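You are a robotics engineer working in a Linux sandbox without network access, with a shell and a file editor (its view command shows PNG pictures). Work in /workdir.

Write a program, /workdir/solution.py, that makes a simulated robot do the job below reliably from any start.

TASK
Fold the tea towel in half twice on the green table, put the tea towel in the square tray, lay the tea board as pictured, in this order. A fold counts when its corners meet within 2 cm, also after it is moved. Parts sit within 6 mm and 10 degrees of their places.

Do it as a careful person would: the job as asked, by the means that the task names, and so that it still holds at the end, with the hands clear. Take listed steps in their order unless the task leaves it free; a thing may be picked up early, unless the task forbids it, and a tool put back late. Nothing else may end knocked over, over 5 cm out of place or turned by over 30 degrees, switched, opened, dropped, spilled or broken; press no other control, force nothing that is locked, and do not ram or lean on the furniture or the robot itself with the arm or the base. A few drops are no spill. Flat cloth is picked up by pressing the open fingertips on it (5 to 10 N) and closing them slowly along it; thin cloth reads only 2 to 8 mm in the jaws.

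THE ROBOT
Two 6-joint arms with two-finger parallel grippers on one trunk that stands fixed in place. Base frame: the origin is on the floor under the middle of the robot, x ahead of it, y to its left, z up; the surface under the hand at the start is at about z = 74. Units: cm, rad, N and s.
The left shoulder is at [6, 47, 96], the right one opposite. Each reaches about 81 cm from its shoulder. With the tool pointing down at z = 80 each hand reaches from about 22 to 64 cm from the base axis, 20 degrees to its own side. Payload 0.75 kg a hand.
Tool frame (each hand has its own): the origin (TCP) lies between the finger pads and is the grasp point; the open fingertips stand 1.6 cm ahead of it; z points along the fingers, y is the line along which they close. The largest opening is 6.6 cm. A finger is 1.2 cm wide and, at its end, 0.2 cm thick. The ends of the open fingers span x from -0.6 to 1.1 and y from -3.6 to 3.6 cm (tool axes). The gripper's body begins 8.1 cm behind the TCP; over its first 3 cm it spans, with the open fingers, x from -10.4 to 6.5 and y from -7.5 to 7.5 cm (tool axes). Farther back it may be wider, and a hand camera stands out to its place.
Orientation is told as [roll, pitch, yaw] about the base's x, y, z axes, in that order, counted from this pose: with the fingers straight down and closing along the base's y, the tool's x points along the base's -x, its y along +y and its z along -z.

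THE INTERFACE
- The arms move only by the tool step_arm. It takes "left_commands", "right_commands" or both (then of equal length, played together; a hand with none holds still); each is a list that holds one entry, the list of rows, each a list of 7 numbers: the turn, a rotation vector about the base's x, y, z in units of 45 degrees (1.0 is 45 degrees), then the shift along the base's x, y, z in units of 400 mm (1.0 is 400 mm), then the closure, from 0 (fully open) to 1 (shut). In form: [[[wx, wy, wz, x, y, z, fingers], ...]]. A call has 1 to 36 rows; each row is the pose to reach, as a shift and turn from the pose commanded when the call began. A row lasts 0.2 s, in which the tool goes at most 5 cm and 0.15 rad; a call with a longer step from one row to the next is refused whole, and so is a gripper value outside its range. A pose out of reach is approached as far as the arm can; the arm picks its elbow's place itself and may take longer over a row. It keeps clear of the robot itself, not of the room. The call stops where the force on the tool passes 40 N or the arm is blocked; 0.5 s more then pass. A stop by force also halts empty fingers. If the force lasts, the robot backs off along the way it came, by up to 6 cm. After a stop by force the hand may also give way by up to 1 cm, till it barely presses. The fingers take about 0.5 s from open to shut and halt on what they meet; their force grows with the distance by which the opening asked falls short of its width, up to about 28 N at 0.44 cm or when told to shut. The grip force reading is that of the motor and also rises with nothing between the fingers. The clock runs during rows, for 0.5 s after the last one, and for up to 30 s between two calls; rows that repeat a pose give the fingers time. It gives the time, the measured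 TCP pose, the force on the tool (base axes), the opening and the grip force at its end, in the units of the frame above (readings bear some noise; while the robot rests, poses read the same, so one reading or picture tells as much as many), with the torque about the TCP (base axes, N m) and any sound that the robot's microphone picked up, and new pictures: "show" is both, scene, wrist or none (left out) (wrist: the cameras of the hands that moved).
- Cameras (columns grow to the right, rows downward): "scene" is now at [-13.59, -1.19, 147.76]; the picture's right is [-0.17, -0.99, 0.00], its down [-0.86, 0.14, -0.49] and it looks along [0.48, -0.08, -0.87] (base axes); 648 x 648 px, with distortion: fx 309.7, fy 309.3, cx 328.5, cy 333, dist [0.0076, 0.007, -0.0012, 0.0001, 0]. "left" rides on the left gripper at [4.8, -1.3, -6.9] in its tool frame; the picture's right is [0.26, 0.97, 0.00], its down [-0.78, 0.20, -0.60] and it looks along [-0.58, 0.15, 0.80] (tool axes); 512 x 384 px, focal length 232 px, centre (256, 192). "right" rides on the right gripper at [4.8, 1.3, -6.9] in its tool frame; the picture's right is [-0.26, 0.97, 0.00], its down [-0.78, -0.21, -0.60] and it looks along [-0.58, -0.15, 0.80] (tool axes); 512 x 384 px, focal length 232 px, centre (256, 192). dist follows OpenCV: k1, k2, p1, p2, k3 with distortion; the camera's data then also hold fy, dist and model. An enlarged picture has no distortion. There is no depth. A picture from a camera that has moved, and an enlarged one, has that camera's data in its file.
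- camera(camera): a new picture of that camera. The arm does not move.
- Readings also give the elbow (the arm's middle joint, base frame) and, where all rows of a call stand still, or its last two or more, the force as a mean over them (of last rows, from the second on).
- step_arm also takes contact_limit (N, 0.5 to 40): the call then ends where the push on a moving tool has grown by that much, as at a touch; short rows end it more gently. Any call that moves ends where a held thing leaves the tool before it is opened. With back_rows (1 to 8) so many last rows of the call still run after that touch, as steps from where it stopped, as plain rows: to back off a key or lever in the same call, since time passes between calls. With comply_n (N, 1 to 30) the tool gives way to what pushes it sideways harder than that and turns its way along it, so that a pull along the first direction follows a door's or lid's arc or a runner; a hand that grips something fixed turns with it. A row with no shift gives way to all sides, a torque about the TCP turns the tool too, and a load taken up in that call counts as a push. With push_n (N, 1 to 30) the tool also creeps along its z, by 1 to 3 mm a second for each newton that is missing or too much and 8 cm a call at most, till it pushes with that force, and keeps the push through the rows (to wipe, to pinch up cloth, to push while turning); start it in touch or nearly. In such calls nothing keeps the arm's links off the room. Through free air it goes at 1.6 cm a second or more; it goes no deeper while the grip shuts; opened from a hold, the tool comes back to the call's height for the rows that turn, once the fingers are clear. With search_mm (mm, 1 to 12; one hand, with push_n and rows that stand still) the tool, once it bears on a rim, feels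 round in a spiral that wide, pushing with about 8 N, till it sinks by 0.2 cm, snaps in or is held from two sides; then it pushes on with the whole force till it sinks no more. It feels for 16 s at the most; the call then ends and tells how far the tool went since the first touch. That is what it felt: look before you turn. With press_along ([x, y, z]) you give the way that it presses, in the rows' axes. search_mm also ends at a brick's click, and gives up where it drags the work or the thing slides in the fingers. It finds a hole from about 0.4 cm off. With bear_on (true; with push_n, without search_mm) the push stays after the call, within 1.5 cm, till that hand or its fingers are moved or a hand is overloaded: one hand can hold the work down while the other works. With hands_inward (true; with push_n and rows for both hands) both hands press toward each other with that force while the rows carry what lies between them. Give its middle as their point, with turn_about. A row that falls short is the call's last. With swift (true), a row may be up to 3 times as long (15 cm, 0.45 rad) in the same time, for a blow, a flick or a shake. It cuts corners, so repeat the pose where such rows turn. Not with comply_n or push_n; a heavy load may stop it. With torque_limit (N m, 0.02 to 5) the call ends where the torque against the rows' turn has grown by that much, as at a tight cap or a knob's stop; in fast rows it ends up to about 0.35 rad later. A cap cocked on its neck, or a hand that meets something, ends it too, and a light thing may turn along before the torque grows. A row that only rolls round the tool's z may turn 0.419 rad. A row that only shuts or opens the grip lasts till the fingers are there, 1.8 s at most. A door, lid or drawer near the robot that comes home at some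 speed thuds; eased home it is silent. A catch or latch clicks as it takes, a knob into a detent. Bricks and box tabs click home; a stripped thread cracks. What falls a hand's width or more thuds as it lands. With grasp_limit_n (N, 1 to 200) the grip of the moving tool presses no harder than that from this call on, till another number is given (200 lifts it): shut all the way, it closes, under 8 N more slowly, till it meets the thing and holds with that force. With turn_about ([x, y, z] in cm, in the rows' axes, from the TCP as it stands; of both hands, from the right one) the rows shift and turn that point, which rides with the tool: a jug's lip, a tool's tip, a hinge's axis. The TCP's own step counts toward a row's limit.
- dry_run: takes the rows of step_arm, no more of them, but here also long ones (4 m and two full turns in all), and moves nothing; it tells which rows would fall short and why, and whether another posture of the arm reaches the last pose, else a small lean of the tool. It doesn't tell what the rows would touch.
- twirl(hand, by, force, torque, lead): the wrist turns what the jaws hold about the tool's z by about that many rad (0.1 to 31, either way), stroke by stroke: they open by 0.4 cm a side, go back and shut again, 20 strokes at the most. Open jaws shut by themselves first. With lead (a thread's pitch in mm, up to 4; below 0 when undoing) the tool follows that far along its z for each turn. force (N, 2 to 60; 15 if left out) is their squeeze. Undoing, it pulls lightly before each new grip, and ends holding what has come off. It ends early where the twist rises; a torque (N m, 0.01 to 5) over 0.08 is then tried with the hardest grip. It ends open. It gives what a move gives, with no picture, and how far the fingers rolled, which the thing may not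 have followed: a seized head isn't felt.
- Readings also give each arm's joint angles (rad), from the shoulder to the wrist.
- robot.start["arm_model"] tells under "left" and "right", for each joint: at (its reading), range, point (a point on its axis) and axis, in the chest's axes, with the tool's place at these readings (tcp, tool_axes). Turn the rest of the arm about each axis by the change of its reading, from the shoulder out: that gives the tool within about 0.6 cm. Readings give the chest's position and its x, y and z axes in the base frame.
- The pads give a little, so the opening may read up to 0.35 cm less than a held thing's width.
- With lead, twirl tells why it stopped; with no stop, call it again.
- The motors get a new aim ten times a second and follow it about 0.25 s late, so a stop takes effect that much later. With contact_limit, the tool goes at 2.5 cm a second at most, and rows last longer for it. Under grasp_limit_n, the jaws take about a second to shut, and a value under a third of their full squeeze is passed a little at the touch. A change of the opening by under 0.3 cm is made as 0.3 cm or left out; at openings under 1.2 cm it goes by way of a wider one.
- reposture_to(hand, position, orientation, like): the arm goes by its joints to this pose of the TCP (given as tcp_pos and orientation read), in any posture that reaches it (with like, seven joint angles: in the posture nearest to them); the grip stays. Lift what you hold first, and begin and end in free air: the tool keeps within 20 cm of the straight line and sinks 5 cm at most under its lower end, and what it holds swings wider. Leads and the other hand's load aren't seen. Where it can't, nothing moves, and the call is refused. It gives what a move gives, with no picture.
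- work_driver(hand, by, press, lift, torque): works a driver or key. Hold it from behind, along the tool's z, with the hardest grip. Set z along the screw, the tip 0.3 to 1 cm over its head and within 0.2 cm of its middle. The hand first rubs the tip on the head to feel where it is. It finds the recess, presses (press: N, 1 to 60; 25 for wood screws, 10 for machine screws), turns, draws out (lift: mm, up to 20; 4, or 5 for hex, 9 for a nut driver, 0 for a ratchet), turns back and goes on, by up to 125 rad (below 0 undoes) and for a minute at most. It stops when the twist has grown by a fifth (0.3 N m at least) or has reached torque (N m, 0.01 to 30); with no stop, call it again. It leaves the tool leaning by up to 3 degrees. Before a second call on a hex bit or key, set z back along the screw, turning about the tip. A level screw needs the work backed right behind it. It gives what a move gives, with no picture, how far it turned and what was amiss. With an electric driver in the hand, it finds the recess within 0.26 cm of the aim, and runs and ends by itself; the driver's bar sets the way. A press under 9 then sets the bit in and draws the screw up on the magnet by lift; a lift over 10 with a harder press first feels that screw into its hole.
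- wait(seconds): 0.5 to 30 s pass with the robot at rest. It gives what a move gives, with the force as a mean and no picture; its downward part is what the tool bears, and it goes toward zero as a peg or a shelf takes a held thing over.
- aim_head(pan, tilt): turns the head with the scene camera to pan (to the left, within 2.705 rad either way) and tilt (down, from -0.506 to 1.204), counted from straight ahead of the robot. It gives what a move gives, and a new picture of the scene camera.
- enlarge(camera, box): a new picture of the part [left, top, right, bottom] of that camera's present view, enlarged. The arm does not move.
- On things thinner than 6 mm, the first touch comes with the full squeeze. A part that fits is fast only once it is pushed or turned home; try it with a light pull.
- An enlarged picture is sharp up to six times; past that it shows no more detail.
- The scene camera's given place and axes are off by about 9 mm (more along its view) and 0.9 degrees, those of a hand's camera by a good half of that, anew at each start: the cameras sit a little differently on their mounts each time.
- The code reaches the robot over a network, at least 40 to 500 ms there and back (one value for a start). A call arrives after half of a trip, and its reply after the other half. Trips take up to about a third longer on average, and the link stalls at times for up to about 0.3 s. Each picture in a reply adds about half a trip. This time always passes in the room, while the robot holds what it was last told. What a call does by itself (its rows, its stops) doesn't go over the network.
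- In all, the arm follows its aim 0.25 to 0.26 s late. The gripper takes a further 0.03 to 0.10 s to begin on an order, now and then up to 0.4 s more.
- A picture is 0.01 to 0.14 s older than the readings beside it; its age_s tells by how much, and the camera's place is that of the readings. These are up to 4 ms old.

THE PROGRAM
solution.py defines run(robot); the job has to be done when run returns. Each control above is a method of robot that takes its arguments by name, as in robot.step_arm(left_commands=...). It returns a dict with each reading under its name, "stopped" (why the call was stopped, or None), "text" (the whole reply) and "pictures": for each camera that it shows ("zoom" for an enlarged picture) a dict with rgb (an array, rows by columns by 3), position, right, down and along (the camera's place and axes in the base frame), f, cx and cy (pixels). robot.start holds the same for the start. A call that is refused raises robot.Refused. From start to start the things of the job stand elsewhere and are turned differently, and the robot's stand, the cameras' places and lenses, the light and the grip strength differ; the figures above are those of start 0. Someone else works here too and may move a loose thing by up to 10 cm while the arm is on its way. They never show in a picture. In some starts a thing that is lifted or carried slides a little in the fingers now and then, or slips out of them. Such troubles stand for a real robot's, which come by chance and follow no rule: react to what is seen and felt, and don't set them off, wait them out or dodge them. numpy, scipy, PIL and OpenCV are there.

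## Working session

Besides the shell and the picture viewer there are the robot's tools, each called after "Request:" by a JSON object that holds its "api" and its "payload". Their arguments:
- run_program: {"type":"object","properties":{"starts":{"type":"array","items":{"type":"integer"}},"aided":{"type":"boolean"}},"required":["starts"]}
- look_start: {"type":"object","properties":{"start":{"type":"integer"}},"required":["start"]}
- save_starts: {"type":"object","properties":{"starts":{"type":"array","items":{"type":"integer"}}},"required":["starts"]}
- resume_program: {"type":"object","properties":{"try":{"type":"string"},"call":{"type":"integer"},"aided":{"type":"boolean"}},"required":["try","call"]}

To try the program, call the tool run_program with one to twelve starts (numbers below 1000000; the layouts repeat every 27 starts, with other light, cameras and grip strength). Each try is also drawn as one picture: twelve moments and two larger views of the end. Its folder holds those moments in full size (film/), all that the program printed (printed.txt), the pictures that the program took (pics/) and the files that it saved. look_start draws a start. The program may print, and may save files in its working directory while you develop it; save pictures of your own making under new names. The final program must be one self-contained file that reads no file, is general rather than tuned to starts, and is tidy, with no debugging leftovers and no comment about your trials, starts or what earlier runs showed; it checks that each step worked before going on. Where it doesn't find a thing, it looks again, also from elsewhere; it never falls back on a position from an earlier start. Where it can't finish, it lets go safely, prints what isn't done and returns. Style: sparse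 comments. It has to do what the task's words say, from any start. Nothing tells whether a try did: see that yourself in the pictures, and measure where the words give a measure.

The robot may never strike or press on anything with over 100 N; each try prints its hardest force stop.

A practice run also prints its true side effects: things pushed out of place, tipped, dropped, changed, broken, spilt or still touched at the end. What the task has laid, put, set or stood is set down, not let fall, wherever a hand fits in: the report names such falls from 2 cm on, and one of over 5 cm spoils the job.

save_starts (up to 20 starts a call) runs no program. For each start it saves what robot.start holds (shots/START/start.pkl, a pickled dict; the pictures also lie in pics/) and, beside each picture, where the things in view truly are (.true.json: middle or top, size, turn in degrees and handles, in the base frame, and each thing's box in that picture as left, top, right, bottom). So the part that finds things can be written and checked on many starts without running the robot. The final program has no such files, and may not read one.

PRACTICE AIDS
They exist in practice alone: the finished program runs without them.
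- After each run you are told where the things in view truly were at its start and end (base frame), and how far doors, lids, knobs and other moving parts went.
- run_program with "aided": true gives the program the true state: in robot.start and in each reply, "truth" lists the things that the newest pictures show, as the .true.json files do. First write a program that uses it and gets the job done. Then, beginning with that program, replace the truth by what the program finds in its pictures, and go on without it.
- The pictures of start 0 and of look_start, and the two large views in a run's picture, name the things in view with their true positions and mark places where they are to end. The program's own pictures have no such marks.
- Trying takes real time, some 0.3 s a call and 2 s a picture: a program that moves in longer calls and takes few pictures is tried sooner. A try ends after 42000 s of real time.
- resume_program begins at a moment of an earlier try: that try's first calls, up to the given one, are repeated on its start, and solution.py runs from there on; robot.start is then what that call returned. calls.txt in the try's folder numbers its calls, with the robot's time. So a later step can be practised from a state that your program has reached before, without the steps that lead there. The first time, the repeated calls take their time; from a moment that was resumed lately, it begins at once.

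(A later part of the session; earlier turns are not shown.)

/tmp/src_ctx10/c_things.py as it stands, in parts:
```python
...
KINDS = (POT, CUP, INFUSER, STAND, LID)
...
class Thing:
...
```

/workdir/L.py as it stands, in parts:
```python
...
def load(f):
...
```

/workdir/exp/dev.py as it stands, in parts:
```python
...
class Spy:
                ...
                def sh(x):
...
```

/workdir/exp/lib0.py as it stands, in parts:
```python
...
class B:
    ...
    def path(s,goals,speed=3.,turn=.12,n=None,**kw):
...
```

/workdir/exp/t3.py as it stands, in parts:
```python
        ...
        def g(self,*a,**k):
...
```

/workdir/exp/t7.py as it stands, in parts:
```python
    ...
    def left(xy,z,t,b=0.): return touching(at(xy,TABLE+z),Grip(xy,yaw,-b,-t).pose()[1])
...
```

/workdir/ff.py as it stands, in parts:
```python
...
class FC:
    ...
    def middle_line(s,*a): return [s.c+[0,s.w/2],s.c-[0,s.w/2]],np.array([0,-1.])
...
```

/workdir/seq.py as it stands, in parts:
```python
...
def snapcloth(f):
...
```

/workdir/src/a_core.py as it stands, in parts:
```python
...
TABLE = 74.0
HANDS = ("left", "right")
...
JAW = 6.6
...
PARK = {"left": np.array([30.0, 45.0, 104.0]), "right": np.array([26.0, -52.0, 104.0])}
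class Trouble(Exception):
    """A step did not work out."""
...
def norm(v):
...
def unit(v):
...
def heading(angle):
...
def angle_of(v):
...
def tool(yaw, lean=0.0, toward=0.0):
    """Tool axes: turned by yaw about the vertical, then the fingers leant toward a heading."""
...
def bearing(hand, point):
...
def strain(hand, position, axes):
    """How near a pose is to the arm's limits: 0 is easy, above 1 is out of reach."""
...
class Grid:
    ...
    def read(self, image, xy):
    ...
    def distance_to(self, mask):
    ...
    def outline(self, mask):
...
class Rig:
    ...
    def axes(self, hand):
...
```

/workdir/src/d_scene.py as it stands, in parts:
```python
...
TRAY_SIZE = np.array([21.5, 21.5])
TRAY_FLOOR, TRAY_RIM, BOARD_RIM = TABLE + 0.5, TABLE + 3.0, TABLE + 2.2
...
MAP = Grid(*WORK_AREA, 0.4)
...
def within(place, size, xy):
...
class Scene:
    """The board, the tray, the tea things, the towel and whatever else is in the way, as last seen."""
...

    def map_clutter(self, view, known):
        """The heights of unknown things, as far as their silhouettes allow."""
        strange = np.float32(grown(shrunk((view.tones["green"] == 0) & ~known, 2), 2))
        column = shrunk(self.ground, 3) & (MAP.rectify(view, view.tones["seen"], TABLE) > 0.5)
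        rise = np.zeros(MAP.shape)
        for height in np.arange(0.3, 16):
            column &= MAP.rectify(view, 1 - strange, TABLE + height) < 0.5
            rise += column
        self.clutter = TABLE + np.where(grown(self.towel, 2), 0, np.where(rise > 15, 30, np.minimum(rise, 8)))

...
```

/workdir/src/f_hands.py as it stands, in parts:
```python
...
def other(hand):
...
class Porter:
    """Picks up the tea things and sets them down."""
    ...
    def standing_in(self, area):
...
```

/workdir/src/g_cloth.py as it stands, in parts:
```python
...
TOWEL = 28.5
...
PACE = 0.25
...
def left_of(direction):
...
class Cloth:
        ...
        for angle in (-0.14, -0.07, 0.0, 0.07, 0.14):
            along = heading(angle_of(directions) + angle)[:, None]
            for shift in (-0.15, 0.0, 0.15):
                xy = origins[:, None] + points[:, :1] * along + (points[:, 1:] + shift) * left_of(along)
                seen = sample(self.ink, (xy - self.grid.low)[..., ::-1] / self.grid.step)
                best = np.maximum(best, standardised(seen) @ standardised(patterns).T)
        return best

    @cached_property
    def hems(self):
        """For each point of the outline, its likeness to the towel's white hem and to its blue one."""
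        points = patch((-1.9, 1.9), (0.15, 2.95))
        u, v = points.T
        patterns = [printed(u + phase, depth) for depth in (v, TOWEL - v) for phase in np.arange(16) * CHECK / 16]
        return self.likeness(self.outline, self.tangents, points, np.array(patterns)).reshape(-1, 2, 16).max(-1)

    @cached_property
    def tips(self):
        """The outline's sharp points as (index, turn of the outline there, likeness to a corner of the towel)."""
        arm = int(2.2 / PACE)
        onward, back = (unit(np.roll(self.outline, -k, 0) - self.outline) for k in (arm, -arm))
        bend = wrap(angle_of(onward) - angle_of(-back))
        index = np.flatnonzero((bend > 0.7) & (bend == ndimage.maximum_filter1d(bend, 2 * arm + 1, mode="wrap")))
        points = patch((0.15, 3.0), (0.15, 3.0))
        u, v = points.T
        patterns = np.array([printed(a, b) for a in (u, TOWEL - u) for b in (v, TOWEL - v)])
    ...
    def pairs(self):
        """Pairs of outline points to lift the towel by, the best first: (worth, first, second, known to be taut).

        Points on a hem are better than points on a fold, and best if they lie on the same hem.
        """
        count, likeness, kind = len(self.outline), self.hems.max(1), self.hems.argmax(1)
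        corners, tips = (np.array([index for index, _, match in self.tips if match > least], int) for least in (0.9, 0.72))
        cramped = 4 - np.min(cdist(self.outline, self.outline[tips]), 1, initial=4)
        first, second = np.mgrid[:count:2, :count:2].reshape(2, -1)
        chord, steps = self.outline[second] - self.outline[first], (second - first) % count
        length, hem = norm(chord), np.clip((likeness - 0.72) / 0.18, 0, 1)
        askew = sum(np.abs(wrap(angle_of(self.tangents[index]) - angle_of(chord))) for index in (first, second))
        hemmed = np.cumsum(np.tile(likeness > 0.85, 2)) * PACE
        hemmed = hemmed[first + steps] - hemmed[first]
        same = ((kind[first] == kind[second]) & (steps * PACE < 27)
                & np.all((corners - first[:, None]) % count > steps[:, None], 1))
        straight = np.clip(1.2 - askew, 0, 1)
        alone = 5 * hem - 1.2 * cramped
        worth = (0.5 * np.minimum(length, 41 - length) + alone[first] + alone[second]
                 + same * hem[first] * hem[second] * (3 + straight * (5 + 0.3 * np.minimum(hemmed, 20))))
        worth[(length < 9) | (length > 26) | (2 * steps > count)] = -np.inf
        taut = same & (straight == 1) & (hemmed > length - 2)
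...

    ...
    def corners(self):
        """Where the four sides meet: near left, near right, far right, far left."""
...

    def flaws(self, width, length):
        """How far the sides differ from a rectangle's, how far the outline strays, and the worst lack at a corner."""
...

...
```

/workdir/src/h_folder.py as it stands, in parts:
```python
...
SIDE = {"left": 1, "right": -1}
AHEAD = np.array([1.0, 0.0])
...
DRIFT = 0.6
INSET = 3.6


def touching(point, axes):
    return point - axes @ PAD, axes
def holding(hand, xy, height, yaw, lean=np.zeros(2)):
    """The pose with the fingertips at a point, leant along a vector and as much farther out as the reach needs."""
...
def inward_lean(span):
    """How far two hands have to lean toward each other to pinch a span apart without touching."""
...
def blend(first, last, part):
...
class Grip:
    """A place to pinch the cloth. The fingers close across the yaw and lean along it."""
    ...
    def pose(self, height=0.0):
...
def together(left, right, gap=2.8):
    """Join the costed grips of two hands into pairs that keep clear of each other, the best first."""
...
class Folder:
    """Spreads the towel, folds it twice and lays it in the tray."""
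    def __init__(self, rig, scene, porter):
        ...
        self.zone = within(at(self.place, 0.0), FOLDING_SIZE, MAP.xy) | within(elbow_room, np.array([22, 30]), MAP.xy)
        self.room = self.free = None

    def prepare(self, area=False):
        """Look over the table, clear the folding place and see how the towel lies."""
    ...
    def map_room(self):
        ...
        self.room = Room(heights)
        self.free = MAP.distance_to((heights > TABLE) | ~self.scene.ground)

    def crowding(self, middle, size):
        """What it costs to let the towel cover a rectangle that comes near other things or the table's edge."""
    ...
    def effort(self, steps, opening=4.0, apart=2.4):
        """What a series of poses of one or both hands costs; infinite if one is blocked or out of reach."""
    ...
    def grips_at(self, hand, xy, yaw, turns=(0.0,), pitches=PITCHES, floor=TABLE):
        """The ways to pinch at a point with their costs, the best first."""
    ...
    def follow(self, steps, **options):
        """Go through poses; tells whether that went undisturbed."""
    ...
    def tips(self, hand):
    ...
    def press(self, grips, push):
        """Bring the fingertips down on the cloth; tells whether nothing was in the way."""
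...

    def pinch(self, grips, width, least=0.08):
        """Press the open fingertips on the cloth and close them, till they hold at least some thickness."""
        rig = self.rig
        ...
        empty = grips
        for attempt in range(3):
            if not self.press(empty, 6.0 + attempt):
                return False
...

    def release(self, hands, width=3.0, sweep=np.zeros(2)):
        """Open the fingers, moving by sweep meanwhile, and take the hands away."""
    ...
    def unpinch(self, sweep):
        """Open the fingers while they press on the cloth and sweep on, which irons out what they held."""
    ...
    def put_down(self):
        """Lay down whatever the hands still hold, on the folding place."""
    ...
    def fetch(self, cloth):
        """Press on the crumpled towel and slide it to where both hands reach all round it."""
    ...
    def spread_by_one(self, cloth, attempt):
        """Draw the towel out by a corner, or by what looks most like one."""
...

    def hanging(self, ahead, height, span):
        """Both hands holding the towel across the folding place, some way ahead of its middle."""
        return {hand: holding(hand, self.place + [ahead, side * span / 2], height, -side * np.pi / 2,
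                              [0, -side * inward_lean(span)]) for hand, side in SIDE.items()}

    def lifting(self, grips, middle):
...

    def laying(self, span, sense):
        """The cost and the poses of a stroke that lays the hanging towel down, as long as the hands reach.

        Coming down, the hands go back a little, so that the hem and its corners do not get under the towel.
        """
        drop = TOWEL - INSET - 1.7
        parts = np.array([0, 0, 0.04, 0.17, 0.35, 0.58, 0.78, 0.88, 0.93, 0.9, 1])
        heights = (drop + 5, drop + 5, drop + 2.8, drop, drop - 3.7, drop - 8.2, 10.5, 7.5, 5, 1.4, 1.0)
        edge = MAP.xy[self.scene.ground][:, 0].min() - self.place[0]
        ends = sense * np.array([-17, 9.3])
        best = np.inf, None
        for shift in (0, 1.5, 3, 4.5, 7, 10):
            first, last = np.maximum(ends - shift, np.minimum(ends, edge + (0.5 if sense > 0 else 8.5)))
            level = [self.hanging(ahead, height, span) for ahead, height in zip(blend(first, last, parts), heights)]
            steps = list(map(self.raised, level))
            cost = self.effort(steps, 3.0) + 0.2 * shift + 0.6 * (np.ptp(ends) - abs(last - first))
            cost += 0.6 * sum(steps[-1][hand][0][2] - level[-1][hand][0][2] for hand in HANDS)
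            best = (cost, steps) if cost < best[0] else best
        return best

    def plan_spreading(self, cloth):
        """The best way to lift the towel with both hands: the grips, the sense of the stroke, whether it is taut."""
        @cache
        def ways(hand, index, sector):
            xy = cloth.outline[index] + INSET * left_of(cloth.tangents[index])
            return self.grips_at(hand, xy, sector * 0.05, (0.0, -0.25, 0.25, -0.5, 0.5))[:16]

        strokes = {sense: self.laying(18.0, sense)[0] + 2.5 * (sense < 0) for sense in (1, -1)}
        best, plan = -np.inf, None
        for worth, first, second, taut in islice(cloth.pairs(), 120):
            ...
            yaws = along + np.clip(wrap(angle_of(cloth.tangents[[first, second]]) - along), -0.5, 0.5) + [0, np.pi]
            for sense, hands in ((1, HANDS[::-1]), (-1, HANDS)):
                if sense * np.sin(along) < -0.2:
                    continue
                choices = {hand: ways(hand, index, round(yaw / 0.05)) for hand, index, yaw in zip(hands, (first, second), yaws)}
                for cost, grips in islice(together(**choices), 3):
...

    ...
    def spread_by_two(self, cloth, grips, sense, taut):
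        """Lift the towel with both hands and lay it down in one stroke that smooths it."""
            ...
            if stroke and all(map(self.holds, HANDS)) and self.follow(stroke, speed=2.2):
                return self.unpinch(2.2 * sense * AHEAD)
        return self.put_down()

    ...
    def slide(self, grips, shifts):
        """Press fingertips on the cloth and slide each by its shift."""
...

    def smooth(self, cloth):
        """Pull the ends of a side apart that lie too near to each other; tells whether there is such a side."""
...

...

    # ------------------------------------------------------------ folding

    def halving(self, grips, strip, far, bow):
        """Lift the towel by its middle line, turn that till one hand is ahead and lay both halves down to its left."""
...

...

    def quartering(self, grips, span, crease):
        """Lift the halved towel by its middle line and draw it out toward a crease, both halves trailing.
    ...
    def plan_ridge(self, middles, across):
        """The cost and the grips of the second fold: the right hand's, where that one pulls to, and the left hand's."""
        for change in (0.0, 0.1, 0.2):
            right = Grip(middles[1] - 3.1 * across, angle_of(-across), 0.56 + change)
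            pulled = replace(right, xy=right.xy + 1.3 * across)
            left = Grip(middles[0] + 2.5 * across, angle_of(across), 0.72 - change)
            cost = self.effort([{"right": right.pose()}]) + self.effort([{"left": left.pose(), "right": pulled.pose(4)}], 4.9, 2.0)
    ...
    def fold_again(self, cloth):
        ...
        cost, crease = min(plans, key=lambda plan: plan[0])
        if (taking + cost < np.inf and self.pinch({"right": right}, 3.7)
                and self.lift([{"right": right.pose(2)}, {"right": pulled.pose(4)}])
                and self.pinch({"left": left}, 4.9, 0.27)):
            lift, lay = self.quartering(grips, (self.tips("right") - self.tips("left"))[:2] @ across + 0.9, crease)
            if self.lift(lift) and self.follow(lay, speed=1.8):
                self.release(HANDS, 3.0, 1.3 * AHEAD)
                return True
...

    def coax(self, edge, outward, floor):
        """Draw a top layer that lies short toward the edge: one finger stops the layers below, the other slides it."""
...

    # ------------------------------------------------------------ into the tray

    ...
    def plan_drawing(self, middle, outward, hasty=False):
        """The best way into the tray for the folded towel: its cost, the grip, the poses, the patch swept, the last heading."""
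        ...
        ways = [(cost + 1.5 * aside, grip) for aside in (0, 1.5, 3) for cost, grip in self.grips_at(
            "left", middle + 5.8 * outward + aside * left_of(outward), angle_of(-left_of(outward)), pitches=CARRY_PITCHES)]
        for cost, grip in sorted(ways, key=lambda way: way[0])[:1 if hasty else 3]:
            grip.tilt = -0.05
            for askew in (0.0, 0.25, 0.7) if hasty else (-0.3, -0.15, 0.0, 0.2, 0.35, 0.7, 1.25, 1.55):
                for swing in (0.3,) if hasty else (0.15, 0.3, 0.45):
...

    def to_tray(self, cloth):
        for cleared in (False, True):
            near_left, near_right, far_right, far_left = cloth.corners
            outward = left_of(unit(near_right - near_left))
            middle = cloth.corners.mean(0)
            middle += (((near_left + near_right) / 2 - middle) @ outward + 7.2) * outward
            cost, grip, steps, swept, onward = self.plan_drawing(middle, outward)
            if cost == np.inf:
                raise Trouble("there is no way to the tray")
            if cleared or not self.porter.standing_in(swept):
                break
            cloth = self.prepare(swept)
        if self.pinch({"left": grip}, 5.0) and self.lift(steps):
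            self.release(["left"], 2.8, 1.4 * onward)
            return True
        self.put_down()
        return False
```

View /workdir/pics/a.png

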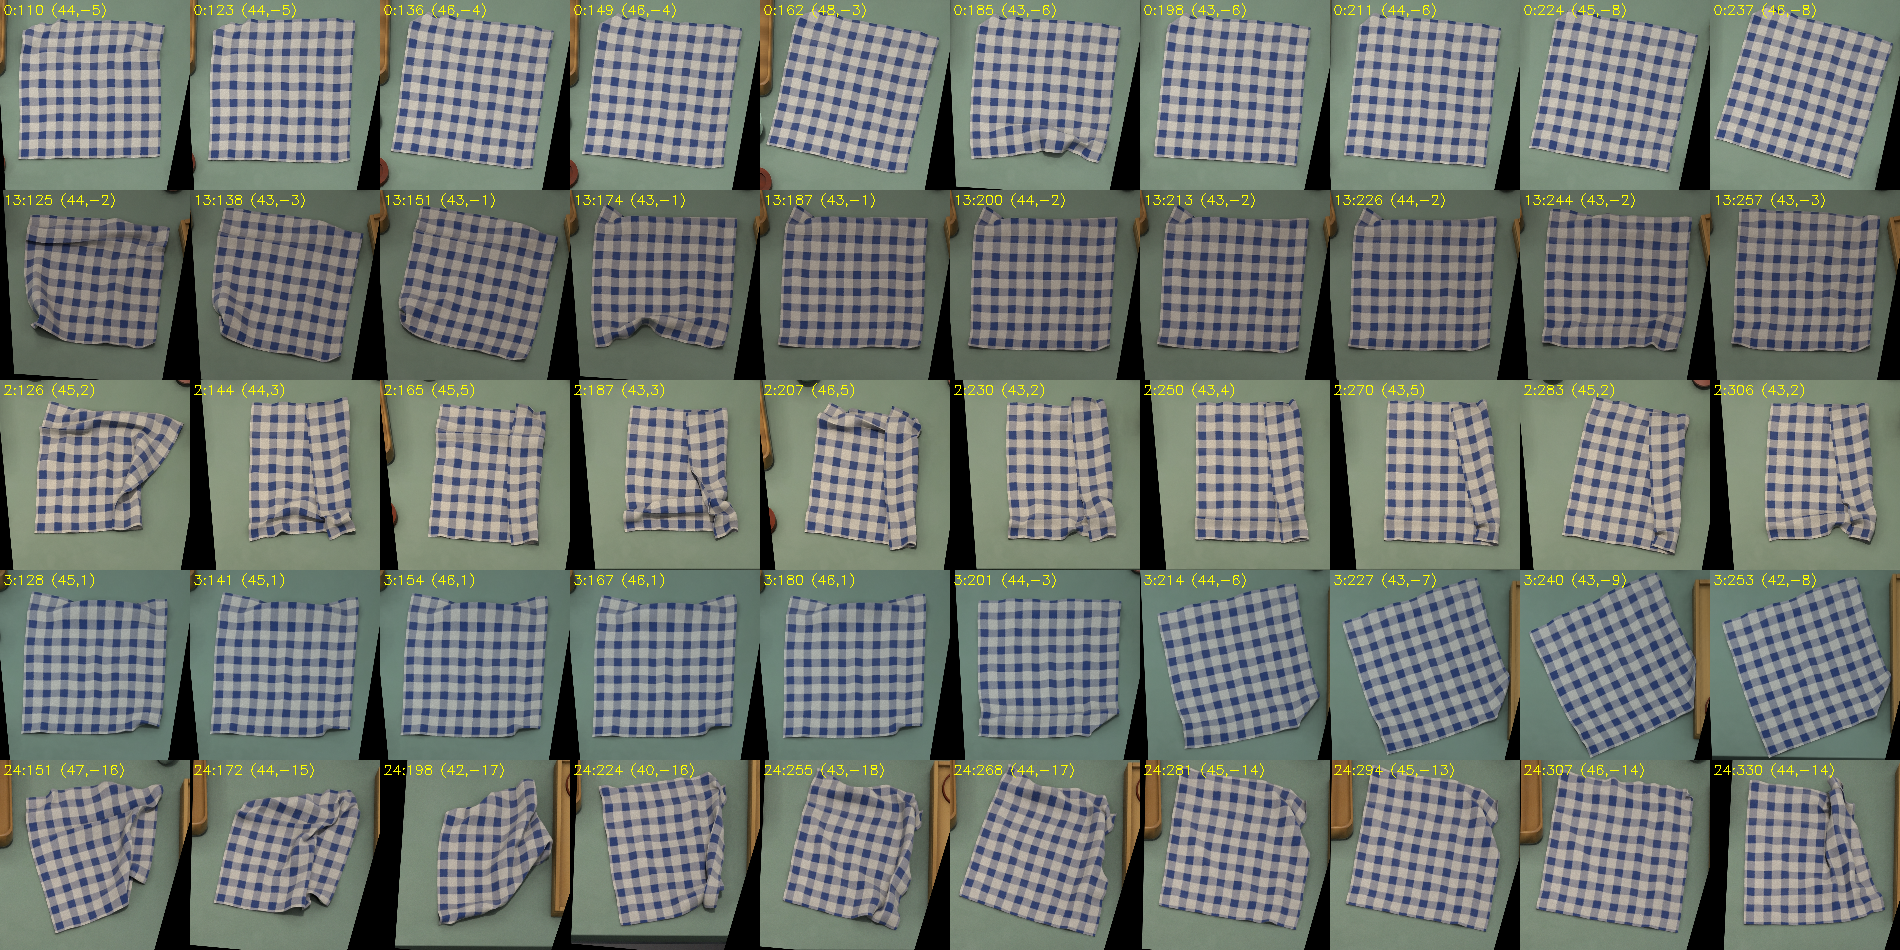

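```bash
cd /workdir
python3 - <<'E'
import re
p='src/h_folder.py'; s=open(p).read()
def rep(a,b):
    global s
    assert s.count(a)==1,(s.count(a),a)
    s=s.replace(a,b)
def block(start,end,new):
    global s
    i=s.index(start); j=s.index(end,i) if end else len(s)
    s=s[:i]+new+s[j:]

rep('''    def hanging(self, ahead, height, span):
        """Both hands holding the towel across the folding place, some way ahead of its middle."""
        return {hand: holding(hand, self.place + [ahead, side * span / 2], height, -side * np.pi / 2,
                              [0, -side * inward_lean(span)]) for hand, side in SIDE.items()}
''','''    def hanging(self, ahead, height, span, tilt=0.0):
        """Both hands holding the towel across the folding place, some way ahead of its middle."""
        return {hand: holding(hand, self.place + [ahead, side * span / 2], height, -side * np.pi / 2,
                              [tilt, -side * inward_lean(span)]) for hand, side in SIDE.items()}
''')
block('    def laying(self','    def plan_spreading','''    def laying(self, span, sense):
        """The cost and the poses of a stroke that lays the hanging towel down, as long as the hands reach.

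        Coming down, the hands point onward and go back a little, so that the hem does not get under the towel.
        """
        drop = TOWEL - INSET - 1.7
        parts = np.array([0, 0, 0.04, 0.17, 0.35, 0.58, 0.78, 0.9, 1.03, 1.02, 0.96])
        heights = (drop + 5, drop + 5, drop + 2.8, drop, drop - 3.7, drop - 8.2, 10.5, 7.5, 4.2, 2.2, 0.9)
        tilts = sense * np.array([0, 0, 0, 0, 0, 0.15, 0.35, 0.55, 0.7, 0.65, 0.1])
        edge = self.edge - self.place[0]
        ends = sense * np.array([-17, 9.3])
        best = np.inf, None
        for shift, share in product((0, 1.5, 3, 4.5, 7, 10), (1.0, 0.5)):
            first, last = np.maximum(ends - shift, np.minimum(ends, edge + (0.5 if sense > 0 else 8.5)))
            level = [self.hanging(ahead, height, span, tilt)
                     for ahead, height, tilt in zip(blend(first, last, parts), heights, share * tilts)]
            steps = list(map(self.raised, level))
            cost = self.effort(steps, 3.0) + 0.2 * shift + 0.6 * (np.ptp(ends) - abs(last - first)) + 3 * (1 - share)
            cost += 0.6 * sum(steps[-1][hand][0][2] - level[-1][hand][0][2] for hand in HANDS)
            best = (cost, steps) if cost < best[0] else best
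            if best[0] < 0.2 * shift + 1.5:
                break
        return best

''')
rep('''    def plan_spreading(self, cloth):
        """The best way to lift the towel with both hands: the grips, the sense of the stroke, whether it is taut."""
''','''    def plan_spreading(self, cloth, flip=False):
        """The best way to lift the towel with both hands: the grips, the sense of the stroke, whether it is taut."""
''')
rep('''        strokes = {sense: self.laying(18.0, sense)[0] + 2.5 * (sense < 0) for sense in (1, -1)}
''','''        strokes = {sense: self.laying(18.0, sense)[0] + (8 if cloth.ears else 2.5) * (sense < 0) for sense in (1, -1)}
''')
rep('''            for sense, hands in ((1, HANDS[::-1]), (-1, HANDS)):
                if sense * np.sin(along) < -0.2:
                    continue
''','''            for side, hands in ((1, HANDS[::-1]), (-1, HANDS)):
                if side * np.sin(along) < -0.35:
                    continue
                sense = -side if flip else side
''')
rep("return self.unpinch(2.2 * sense * AHEAD)","return self.unpinch(3.0 * sense * AHEAD)")
rep('''        self.free = MAP.distance_to((heights > TABLE) | ~self.scene.ground)
''','''        self.free = MAP.distance_to((heights > TABLE) | ~self.scene.ground)
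        self.edge = self.scene.front_edge(self.place[1])
''')
rep("self.room = self.free = None","self.room = self.free = self.edge = None")
block('    def smooth(self','    # ------------------------------------------------------------ folding','''    def smooth(self, cloth, tried):
        """Pull the ends of a side apart that lie too near to each other; tells whether there is such a side."""
        ends = cloth.ends.copy()
        ends[cloth.ears] = cloth.corners[cloth.ears]
        points = ends + (2.2 + 2 * np.isin(range(4), cloth.ears))[:, None] * unit(cloth.middle - ends)
        touches = [{hand: self.touches(hand, point)[:12] for hand in HANDS} for point in points]
        plans = []
        for first, second in permutations(range(4), 2):
            slack = TOWEL - min(norm(ends[first] - ends[second]), norm(cloth.corners[first] - cloth.corners[second]) + 0.2)
            outward, side = unit(points[first] - points[second]), frozenset((first, second))
            if (first - second) % 2 == 0 or not 0.7 < slack < tried.get(side, np.inf) - 0.3:
                continue
            for cost, grips in islice(together(touches[first]["left"], touches[second]["right"], 4.0), int(outward[1] > -0.5)):
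                shifts = {hand: sense * (slack / 2 + 1.3) * outward for hand, sense in SIDE.items()}
                plans.append((0.3 * cost - slack, side, slack, grips, shifts))
            for hand in HANDS if slack > 1.5 else ():
                for cost, grip in touches[first][hand][:1]:
                    plans.append((6 + 0.3 * cost - 0.5 * (outward @ AHEAD), side, slack, {hand: grip}, {hand: min(slack + 1, 6) * outward}))
        for _, side, slack, grips, shifts in sorted(plans, key=lambda plan: plan[0]):
            if self.effort([{hand: replace(grip, xy=grip.xy + 0.6 * shifts[hand]).pose() for hand, grip in grips.items()}], 0.8) < np.inf:
                tried[side] = slack
                self.slide(grips, shifts)
                return True
        return False

    def drag(self, cloth, points, shift):
        """Slide the whole towel by two of its points, or else by one of them."""
        def both_ends(hand, point):
            ways = [(cost + self.effort([{hand: replace(grip, xy=point + shift).pose()}], 0.8), grip)
                    for cost, grip in self.touches(hand, point)[:20]]
            return [way for way in ways if way[0] < np.inf]

        ways = {hand: both_ends(hand, point) for hand, point in zip(HANDS, points)}
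        for _, grips in islice(together(**ways), 1):
            self.slide(grips, dict.fromkeys(grips, shift))
            return True
        return False

    def comb(self, cloth):
        """Slide the near hem out over the table's edge and back: the edge turns out a corner that is tucked under."""
        ears = [corner for corner in cloth.corners[cloth.ears] if corner[0] < cloth.middle[0]]
        if not ears:
            return False
        way = min(max(corner[0] + 3.8 - self.scene.front_edge(corner[1]) for corner in ears), 16)
        near, far = cloth.corners[:2], cloth.corners[:1:-1]
        sides = [blend(near, near[::-1], 0.15), blend(far, far[::-1], 0.15)]
        if not any(self.drag(cloth, blend(*sides, part), -way * AHEAD) for part in (0.25, 0.35, 0.45)):
            return False
        cloth = self.prepare()
        far = cloth.outline[[np.argmax(cloth.outline @ [1, side]) for side in (1, -1)]]
        return self.drag(cloth, far + 5 * unit(cloth.middle - far), way * AHEAD)

    def lies_flat(self, cloth, leniency):
        if cloth.area < 0.9 * TOWEL ** 2 or cloth.ears:
            return False
        _, stray, lack = cloth.flaws(TOWEL, TOWEL)
        slack = TOWEL - norm(cloth.ends - np.roll(cloth.ends, 1, 0))
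        return slack.max() < 0.9 * leniency and stray < 1.2 * leniency and lack < 1.3 * leniency

    def retrieve(self, cloth):
        """Take the towel back out of the tray."""
        floor = TRAY_FLOOR
        ways = [way for part in (0.0, 0.25) for point in blend(cloth.middle, cloth.corners, part)
                for way in self.grips_at("left", point, bearing("left", point), (0.0, -0.6, 0.6), floor=floor)[:1]]
        if not ways:
            raise Trouble("the towel is out of reach")
        grip = min(ways, key=lambda way: way[0])[1]
        if self.pinch({"left": grip}, 3.6):
            self.lift([{"left": grip.pose(3)}, {"left": holding("left", grip.xy, 30, grip.yaw, grip.lean)}])
        self.put_down()

    def spread(self):
        cloth = self.prepare()
        for _ in range(3):
            if within(self.scene.tray, TRAY_SIZE, cloth.middle):
                self.retrieve(cloth)
                cloth = self.prepare()
        if cloth.area < 0.6 * TOWEL ** 2 and self.fetch(cloth):
            cloth = self.prepare()
        combed = 0
        for attempt in range(10):
            tried = {}
            for pulls in range(6):
                if self.lies_flat(cloth, 1 + 0.1 * attempt):
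                    return cloth
                if pulls == 5 or not cloth.is_open:
                    break
                if not self.smooth(cloth, tried):
                    if "comb" in tried or not self.comb(cloth):
                        break
                    tried, combed = {"comb": 0}, combed + 1
                cloth = self.prepare()
            if self.lies_flat(cloth, 1.4 + 0.15 * attempt):
                return cloth
            plan = self.plan_spreading(cloth, bool(cloth.ears) and "comb" in tried)
            if plan:
                self.spread_by_two(cloth, *plan)
            else:
                self.spread_by_one(cloth, attempt)
            cloth = self.prepare()
        raise Trouble("the towel could not be spread")

''')
block('    def halving(self','    def quartering(self','''    def halving(self, grips, strip, far, bow, tilt):
        """Lift the towel by its middle line, turn that till one hand is ahead and lay both halves down to its left."""
        near = other(far)
        centre, chord = (grips[near].xy + grips[far].xy) / 2, grips[far].xy - grips[near].xy

        def step(xy, height, part, back=0.0):
            yaw = blend(angle_of(chord), 0.0, part)
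            return {hand: holding(hand, xy + SIDE[hand] * SIDE[far] * (norm(chord) / 2 - 0.2) * heading(yaw), height, yaw,
                                  blend(grips[hand].lean, bow * (hand == near) * heading(yaw), part) + [0, back])
                    for hand in HANDS}

        start = strip + [0, 9.5]
        lift = [step(centre, height, 0) for height in (3, 10, 16)]
        lift += [step(blend(centre, start, part), 16, part) for part in (*np.linspace(0.1, 1, 10), 1, 1)]
        stroke = ((8, 13, 0), (2, 8.5, 0.3), (-3, 4, 0.7), (-6.0, 1.8, 1), (-6.1, 1.0, 1))
        return lift, [step(strip + [0, y], height, 1, share * tilt) for y, height, share in stroke]

    def plan_halving(self, cloth, far):
        middles, across = cloth.middle_line()
        ways = {hand: self.grips_at(hand, middle + 1.9 * SIDE[hand] * across + (0.25 - 0.15 * SIDE[far]) * left_of(across),
                                    angle_of(-SIDE[far] * across)) for hand, middle in zip(HANDS, middles)}
        plans = [(np.inf,) * 4]
        for cost, grips in islice(together(**ways), 1):
            for ahead, aside in product((0, 2), np.arange(-8, 12.1, 2)):
                strip = self.home + [ahead, aside]
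                later = np.mean([min(self.plan_ridge(strip + [[0, 7 + miss], [0, -7 + miss]], np.array([0, -1.0]))[0], 20)
                                 for miss in (-1, 1.5)])
                later += self.crowding(strip + [0, 1], (TOWEL, 16)) + 0.05 * abs(aside) + 0.2 * ahead
                for bow, tilt in product((0.4, 0.15), (0.6, 0.2)):
                    lift, lay = self.halving(grips, strip, far, bow, tilt)
                    upright = sum(0.6 - min(axes[1, 2], 0.6) for _, axes in lay[-1].values())
                    plans.append((cost + self.effort(lift + lay, 3.0) + later - bow + 1.5 * upright, grips, lift, lay))
        return min(plans, key=lambda plan: plan[0])

    def fold_once(self, cloth, order=("right", "left")):
        for far in order:
            cost, grips, lift, lay = self.plan_halving(cloth, far)
            if cost < 16:
                break
        if cost < np.inf and self.pinch(grips, 3.6) and self.lift(lift) and self.follow(lay, speed=1.5):
            self.release(HANDS, 3.0, np.array([0, -1.3]))
            return True
        self.put_down()
        return False

''')
rep('''            right = Grip(middles[1] - 3.1 * across, angle_of(-across), 0.56 + change)
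            pulled = replace(right, xy=right.xy + 1.3 * across)
''','''            right = Grip(middles[1] - V["inset"] * across, angle_of(-across), 0.56 + change)
            pulled = replace(right, xy=right.xy + V["pull"] * across)
''')
rep('self.pinch({"right": right}, 3.7)','self.pinch({"right": right}, 3.8)')
rep('''@ across + 0.9, crease)
            if self.lift(lift) and self.follow(lay, speed=1.8):
''','''@ across + 0.7, crease)
            if self.lift(lift) and self.follow(lay, speed=1.8):
                self.fin = (self.tips("left") + self.tips("right"))[:2] / 2
''')
rep("self.room = self.free = self.edge = None","self.room = self.free = self.edge = self.fin = None")
block('    def coax(self','    # ------------------------------------------------------------ into the tray','')
rep('''"left", middle + 5.8 * outward + aside''','''"left", middle + TAKE * outward + aside''')
rep("            grip.tilt = -0.05\n","")
rep("INSET = 3.6\n","INSET = 3.6\nTAKE = 5.6\nV = {\"inset\": 2.2, \"pull\": 0.4}\n")
block('    def to_tray(self',None,'''    def to_tray(self, cloth):
        """Take the crease by its faces while it still stands up, else with a pinch, and draw the towel into the tray."""
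        for standing in (True, False):
            for cleared in (False, True):
                near_left, near_right, far_right, far_left = cloth.corners
                outward = left_of(unit(near_right - near_left))
                middle = cloth.corners.mean(0)
                middle += (((near_left + near_right) / 2 - middle) @ outward + 7.2) * outward
                miss = self.fin + (0.3 - TAKE) * outward - middle
                middle += (standing and norm(miss) < 3) * (miss @ outward) * outward
                cost, grip, steps, swept, onward = self.plan_drawing(middle, outward)
                if cost == np.inf:
                    raise Trouble("there is no way to the tray")
                if cleared or not self.porter.standing_in(swept):
                    break
                cloth = self.prepare(swept)
            grip = replace(grip, tilt=-0.28, floor=TABLE + 0.6) if standing else replace(grip, tilt=-0.05)
            if self.pinch({"left": grip}, 5.0, 0.3, 1 if standing else 3):
                if self.lift(steps):
                    self.release(["left"], 2.8, 1.4 * onward)
                    return True
                break
            self.release(["left"])
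            cloth = self.prepare()
        self.put_down()
        return False
''')
rep("def pinch(self, grips, width, least=0.08):","def pinch(self, grips, width, least=0.08, attempts=3):")
rep("        for attempt in range(3):\n            if not self.press(empty","        for attempt in range(attempts):\n            if not self.press(empty")
open(p,'w').write(s)

p='src/d_scene.py'; s=open(p).read()
rep('''    def map_clutter(self''','''    def front_edge(self, y):
        column = MAP.index([0, y])[1]
        return MAP.xy[np.argmax(self.ground[:, column]), column, 0]

    def map_clutter(self''')
open(p,'w').write(s)

p='src/g_cloth.py'; s=open(p).read()
rep('''        worth[(length < 9)''','''        for start, end in zip(corners, np.roll(corners, -1)):
            whole = (end - start) % count
            if norm(self.outline[end] - self.outline[start]) > max(TOWEL - 3.5, whole * PACE - 3.5):
                worth += 6 * ((first - start) % count + steps < whole)
        worth[(length < 8)''')
rep('''    def flaws(self''','''    @cached_property
    def ears(self):
        """The corners that are turned over."""
        if not self.is_open:
            return []
        index, _, match = map(np.array, zip(*self.tips))
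        lack = cdist(self.corners, self.outline)
        return [k for k in range(4) if 0.85 < lack[k].min() < 4 and not np.any((match > 0.88) & (lack[k, index] < 3.5))]

    def flaws(self''')
open(p,'w').write(s)
E
./build.sh; cat L.py ff.py; cat fake.py | head -80
```

```text
import glob,json,pickle,os
exec(''.join(open(f).read() for f in sorted(glob.glob('/workdir/src/*.py'))))
np.set_printoptions(linewidth=200,suppress=True,precision=2)
def load(f):
    p=json.load(open(f[:-4]+'.json')); p['rgb']=cv2.imread(f)[...,::-1].copy(); return View.of(p)
def save(f,rgb): cv2.imwrite(f,np.ascontiguousarray(rgb[...,::-1]))
def asview(d): return View(d['rgb'],d['f'],d['centre'],d['position'],d['axes'])
def rig_of(d):
    c=pickle.load(open(d+'/calib.pkl','rb')); r=Rig.__new__(Rig); r.errors=c['errors']; r.head_errors=c['head']; r.mount=c['mount']; r.green={k:load(d+f'/pics/000_{k}.png').table_colour() for k in ('scene','left','right')}; return r,c
def snapview(f):
    d=pickle.load(open(f[:-4]+'.pkl','rb')); v=View(cv2.imread(f)[...,::-1].copy(),d['f'],d['centre'],d['position'],d['axes'],d['green']); v.corners=d['corners']; return v
def top(v,c,half=19,step=.04,z=TABLE+.1,marks=()):
    g=Grid(np.array(c[:2])-half,np.array(c[:2])+half-step/2,step); im=np.ascontiguousarray(g.rectify(v,v.rgb,z))
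    for k,p in enumerate(marks):
        i,j=g.index(p); cv2.circle(im,(int(j),int(i)),4,(255,0,0),1)
    return np.ascontiguousarray(im[::-1,::-1])
from fake import *
import sys
np.set_printoptions(precision=1,suppress=True)
class FC:
    def __init__(s,c,l,w): s.corners=np.array([c+[-l/2,w/2],c+[-l/2,-w/2],c+[l/2,-w/2],c+[l/2,w/2]]); s.c=c; s.w=w
    def middle_line(s,*a): return [s.c+[0,s.w/2],s.c-[0,s.w/2]],np.array([0,-1.])
tiles=[]
for s in map(int,sys.argv[1:]):
    t0=time.time(); S=fake_scene(s); P=Porter(None,S); S.survey=lambda:None
    def carry(t,p,pl): t.foot=p.foot; print('.',end=''); return True
    P.carry=carry; F=Folder(None,S,P); P.clear(F.zone); F.map_room(); out=[]
    st={}; ph=F.plan_halving
    def ph2(c,f):
        r=ph(c,f); out.append('h c%.1f'%r[0]); return r
    F.plan_halving=ph2
    def pinch(g,w,l=0): st.setdefault('g',{}).update(g); st['ok']=1; return True
    def follow(steps,**k): st['last']=steps[-1]; return True
    F.pinch=pinch; F.follow=follow; F.lift=follow; F.release=lambda *a:None; F.put_down=lambda:None
    F.tips=lambda h:at(st['g'][h].xy,TABLE)
    tip=lambda h:st['last'][h][0]+st['last'][h][1]@PAD
    for sense in (1,-1):
        c_,L_=F.laying(19,sense); out.append('lay%d c%.1f '%(sense,c_)+('none' if L_ is None else '%.0f>%.0f'%tuple((x['left'][0]+x['left'][1]@PAD)[0]-F.place[0] for x in (L_[0],L_[-1]))+' z%.1f'%((L_[-1]['left'][0]+L_[-1]['left'][1]@PAD)[2]-TABLE)))
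        if sense==1: lx=(L_[-1]['left'][0]+L_[-1]['left'][1]@PAD)[0]-F.place[0]-10.6
    im=np.zeros(MAP.shape+(3,),np.uint8); im[S.ground]=(70,110,70)
    if not F.fold_once(FC(F.place+[lx,0],28.5,28.5),(__import__("os").environ.get("FAR","right"),)): out.append('H1 FAIL')
    else:
        c=(tip('left')+tip('right'))[:2]/2+[0,5.6]; out.append(f'strip {c-F.place}')
        if not F.fold_again(FC(c,28.5,14.3)): out.append('H2 FAIL')
        else:
            c=(tip('left')+tip('right'))[:2]/2-[5.5,0]; out.append(f'sq {c-F.place}'); cost,grip,steps,swept,on=F.plan_drawing(c,AHEAD)
            if cost==np.inf: out.append('TRAY FAIL')
            else:
                out.append(f'tray c{cost:.1f} p{np.degrees(grip.pitch):.0f} on{np.degrees(angle_of(on)):.0f}/{np.degrees(wrap(4*S.tray[2])/4)+90:.0f} in{len(P.standing_in(swept))} lean{max(np.degrees(np.arccos(-x["left"][1][2,2])) for x in steps):.0f}'); im[swept]=(160,160,160)
                for x in steps: im[MAP.index((x['left'][0]+x['left'][1]@PAD))]=(0,0,255)
    h=S.heights(towel=0); im[h>TABLE]=im[h>TABLE]//2+np.clip((h[h>TABLE]-TABLE)*20+30,0,127)[:,None].astype(np.uint8)*np.array([0,1,1],np.uint8)
    im=np.ascontiguousarray(im[::-1,::-1]); cv2.putText(im,f'{s}',(2,14),0,.5,(255,255,255)); cv2.imwrite(f'/tmp/ff{s:02d}.png',im)
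    print(s,F.place,' | '.join(out),round(time.time()-t0),flush=True)
from L import *
from plans import things
import time
KN={'cup stand':STAND,'celadon cup':CUP,'small clay pot':POT,'steel infuser':INFUSER,'clay lid':LID}
def fake_scene(s):
    T=things(s); S=Scene.__new__(Scene); S.loose=[]; S.laid=[]; S.clutter=np.full(MAP.shape,TABLE)
    for t in T:
        n=t['name']; c=t.get('centre',t.get('top')); pl=np.array([c[0],c[1],np.radians(t.get('yaw',0))])
        if n in KN: S.loose.append(Thing(KN[n],at(c,TABLE),pl[2] if 'pot' in n else 0.))
        elif n=='basket': S.tray=pl
        elif 'tea board' in n: S.board=pl
        elif n=='green table': S.ground=within(pl,np.array(t['size'])+[0,2.5],MAP.xy); tab=c
        elif 'towel' in n:
            S.towel=fill_hull(np.zeros(MAP.shape,np.uint8),np.stack(MAP.index(np.array(t['corners']+t['own_corners'])),-1)[:,::-1])>0
    S.clutter[(MAP.xy[...,0]>tab[0]+14)&(MAP.xy[...,1]>tab[1]-44)&(MAP.xy[...,1]<tab[1]-2)]=TABLE+30
    S.clutter[(MAP.xy[...,1]>tab[1]+23)]=TABLE+2
    return S
def goals(b):
    G=[Thing(STAND,at(on_board(b,r),DECK)) for r in STAND_RINGS]; G.sort(key=lambda g:g.foot[1])
    G+=[Thing(CUP,g.foot+.8*UP) for g in G]; p=at(on_board(b,POT_RING),DECK)
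    return G+[Thing(POT,p,b[2]),Thing(INFUSER,p+2.25*UP),Thing(LID,p+5.3*UP)]
if __name__=='__main__':
  for s in range(27):
    t0=time.time(); S=fake_scene(s); S.towel[:]=False; P=Porter(None,S); out=[]
    for g in goals(S.board):
        c=[t for t in S.loose if t.kind is g.kind]
        if not c: out.append('MISSING'); continue
        t=min(c,key=lambda t:norm(t.foot-g.foot)); o=''
        for k in range(4):
            stop,pl=P.next_leg(t,g) or (None,None)
            if stop is None: o+='FAIL'; break
            r=carry_route(S,t,stop,pl); o+=f'{pl.hand[0]}{np.degrees(pl.lean):.0f}({pl.cost:.1f},h{max(x[0][2] for x in r)-grasp_pose(Thing(t.kind,at([0,0],TABLE)),pl.lean,0)[0][2]:.0f},s{max(strain(pl.hand,*x[:2]) for x in r):.1f})'; t.foot,t.yaw=stop.foot,stop.yaw
            if stop is g: break
        S.loose.remove(t); S.laid.append(t); out.append(g.kind.name[-3:]+':'+o)
    print(s,' '.join(out),round(time.time()-t0),flush=True)
```

```bash
cd /workdir && cat > dry.py <<'E'
# dry runs of Folder steps on saved states with a teleporting rig
from L import *
import time,sys
from seq import snapcloth
class FakeRig(Rig):
    def __init__(s):
        s.closure={h:0. for h in HANDS}; s.P={h:(PARK[h],tool(bearing(h,PARK[h]))) for h in HANDS}; s.worst=0; s.rows=0
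    def pose(s,h): return s.P[h]
    def opening(s,h): return max(0.4,JAW*(1-s.closure[h]))
    def play(s,tracks,**o):
        for h,r in tracks.items():
            s.P[h]=r[-1][:2]; s.closure[h]=r[-1][2]; s.worst=max(s.worst,*(strain(h,p,a) for p,a,_ in r))
        s.rows+=len(r)
def folder(path):
    d=pickle.load(open(path,'rb')); scene=Scene.__new__(Scene); scene.__dict__.update(d['scene']); rig=scene.rig=FakeRig()
    scene.loose,scene.laid=[[Thing(KINDS[k],f,y,p) for k,f,y,p in d[n]] for n in('loose','laid')]
    F=Folder.__new__(Folder); F.rig,F.scene,F.porter=rig,scene,Porter(rig,scene); F.place=d['place']; F.home=F.place-2.3*AHEAD; F.map_room()
    f=os.path.dirname(path)+'/s%03d.png'%(d['n']-1); v,cl=snapcloth(f); F.prepare=lambda *a:cl
    return F,cl,v
def states(run,s): return sorted(glob.glob(f'runs/{run}_start{s}/st*.pkl'),key=lambda p:int(p.split('/st')[-1][:-4]))
E
cat > /tmp/d1.py <<'E'
from dry import *
for s in sys.argv[1:]:
  for p in states('068',s)[2:]:
    if int(p.split('/st')[-1][:-4])>20: continue
    t=time.time(); F,cl,v=folder(p); o=[]
    try:
        o+=['open' if cl.is_open else 'shut','ears',cl.ears,'flat',F.lies_flat(cl,1)]
        F.slide=lambda g,sh:o.append(' '.join(f'{h[0]}{np.round(x.xy)}{np.round(sh[h])}' for h,x in g.items()))
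        if cl.is_open and not F.smooth(cl,{}): o+=['comb',F.comb(cl)]
        if not cl.is_open or cl.ears:
            pl=F.plan_spreading(cl); o+=['plan',pl and ([np.round(g.xy) for g in pl[0].values()],pl[1])]
            if pl: F.spread_by_two(cl,*pl); o+=['strain %.1f'%F.rig.worst]
    except Trouble as e: o.append(e)
    print(p[9:-4],*o,round(time.time()-t),flush=True)
E
(PYTHONPATH=. python3 /tmp/d1.py 0 13 2 14 > /tmp/o1 2>&1 & PYTHONPATH=. python3 /tmp/d1.py 3 24 18 9 > /tmp/o2 2>&1; wait; cat /tmp/o1 /tmp/o2 | sed 's/array//g; s/  */ /g')
```

```text
Traceback (most recent call last):
 File "/tmp/d1.py", line 1, in <module>
 from dry import *
 File "/workdir/dry.py", line 2, in <module>
 from L import *
 File "/workdir/L.py", line 2, in <module>
 exec(''.join(open(f).read() for f in sorted(glob.glob('/workdir/src/*.py'))))
 ~~~~^^^^^^^^^^^^^^^^^^^^^^^^^^^^^^^^^^^^^^^^^^^^^^^^^^^^^^^^^^^^^^^^^^^^^^^^^
 File "<string>", line 6, in <module>
ModuleNotFoundError: No module named 'cv2'
Traceback (most recent call last):
 File "/tmp/d1.py", line 1, in <module>
 from dry import *
 File "/workdir/dry.py", line 2, in <module>
 from L import *
 File "/workdir/L.py", line 2, in <module>
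 exec(''.join(open(f).read() for f in sorted(glob.glob('/workdir/src/*.py'))))
 ~~~~^^^^^^^^^^^^^^^^^^^^^^^^^^^^^^^^^^^^^^^^^^^^^^^^^^^^^^^^^^^^^^^^^^^^^^^^^
 File "<string>", line 6, in <module>
ModuleNotFoundError: No module named 'cv2'
```

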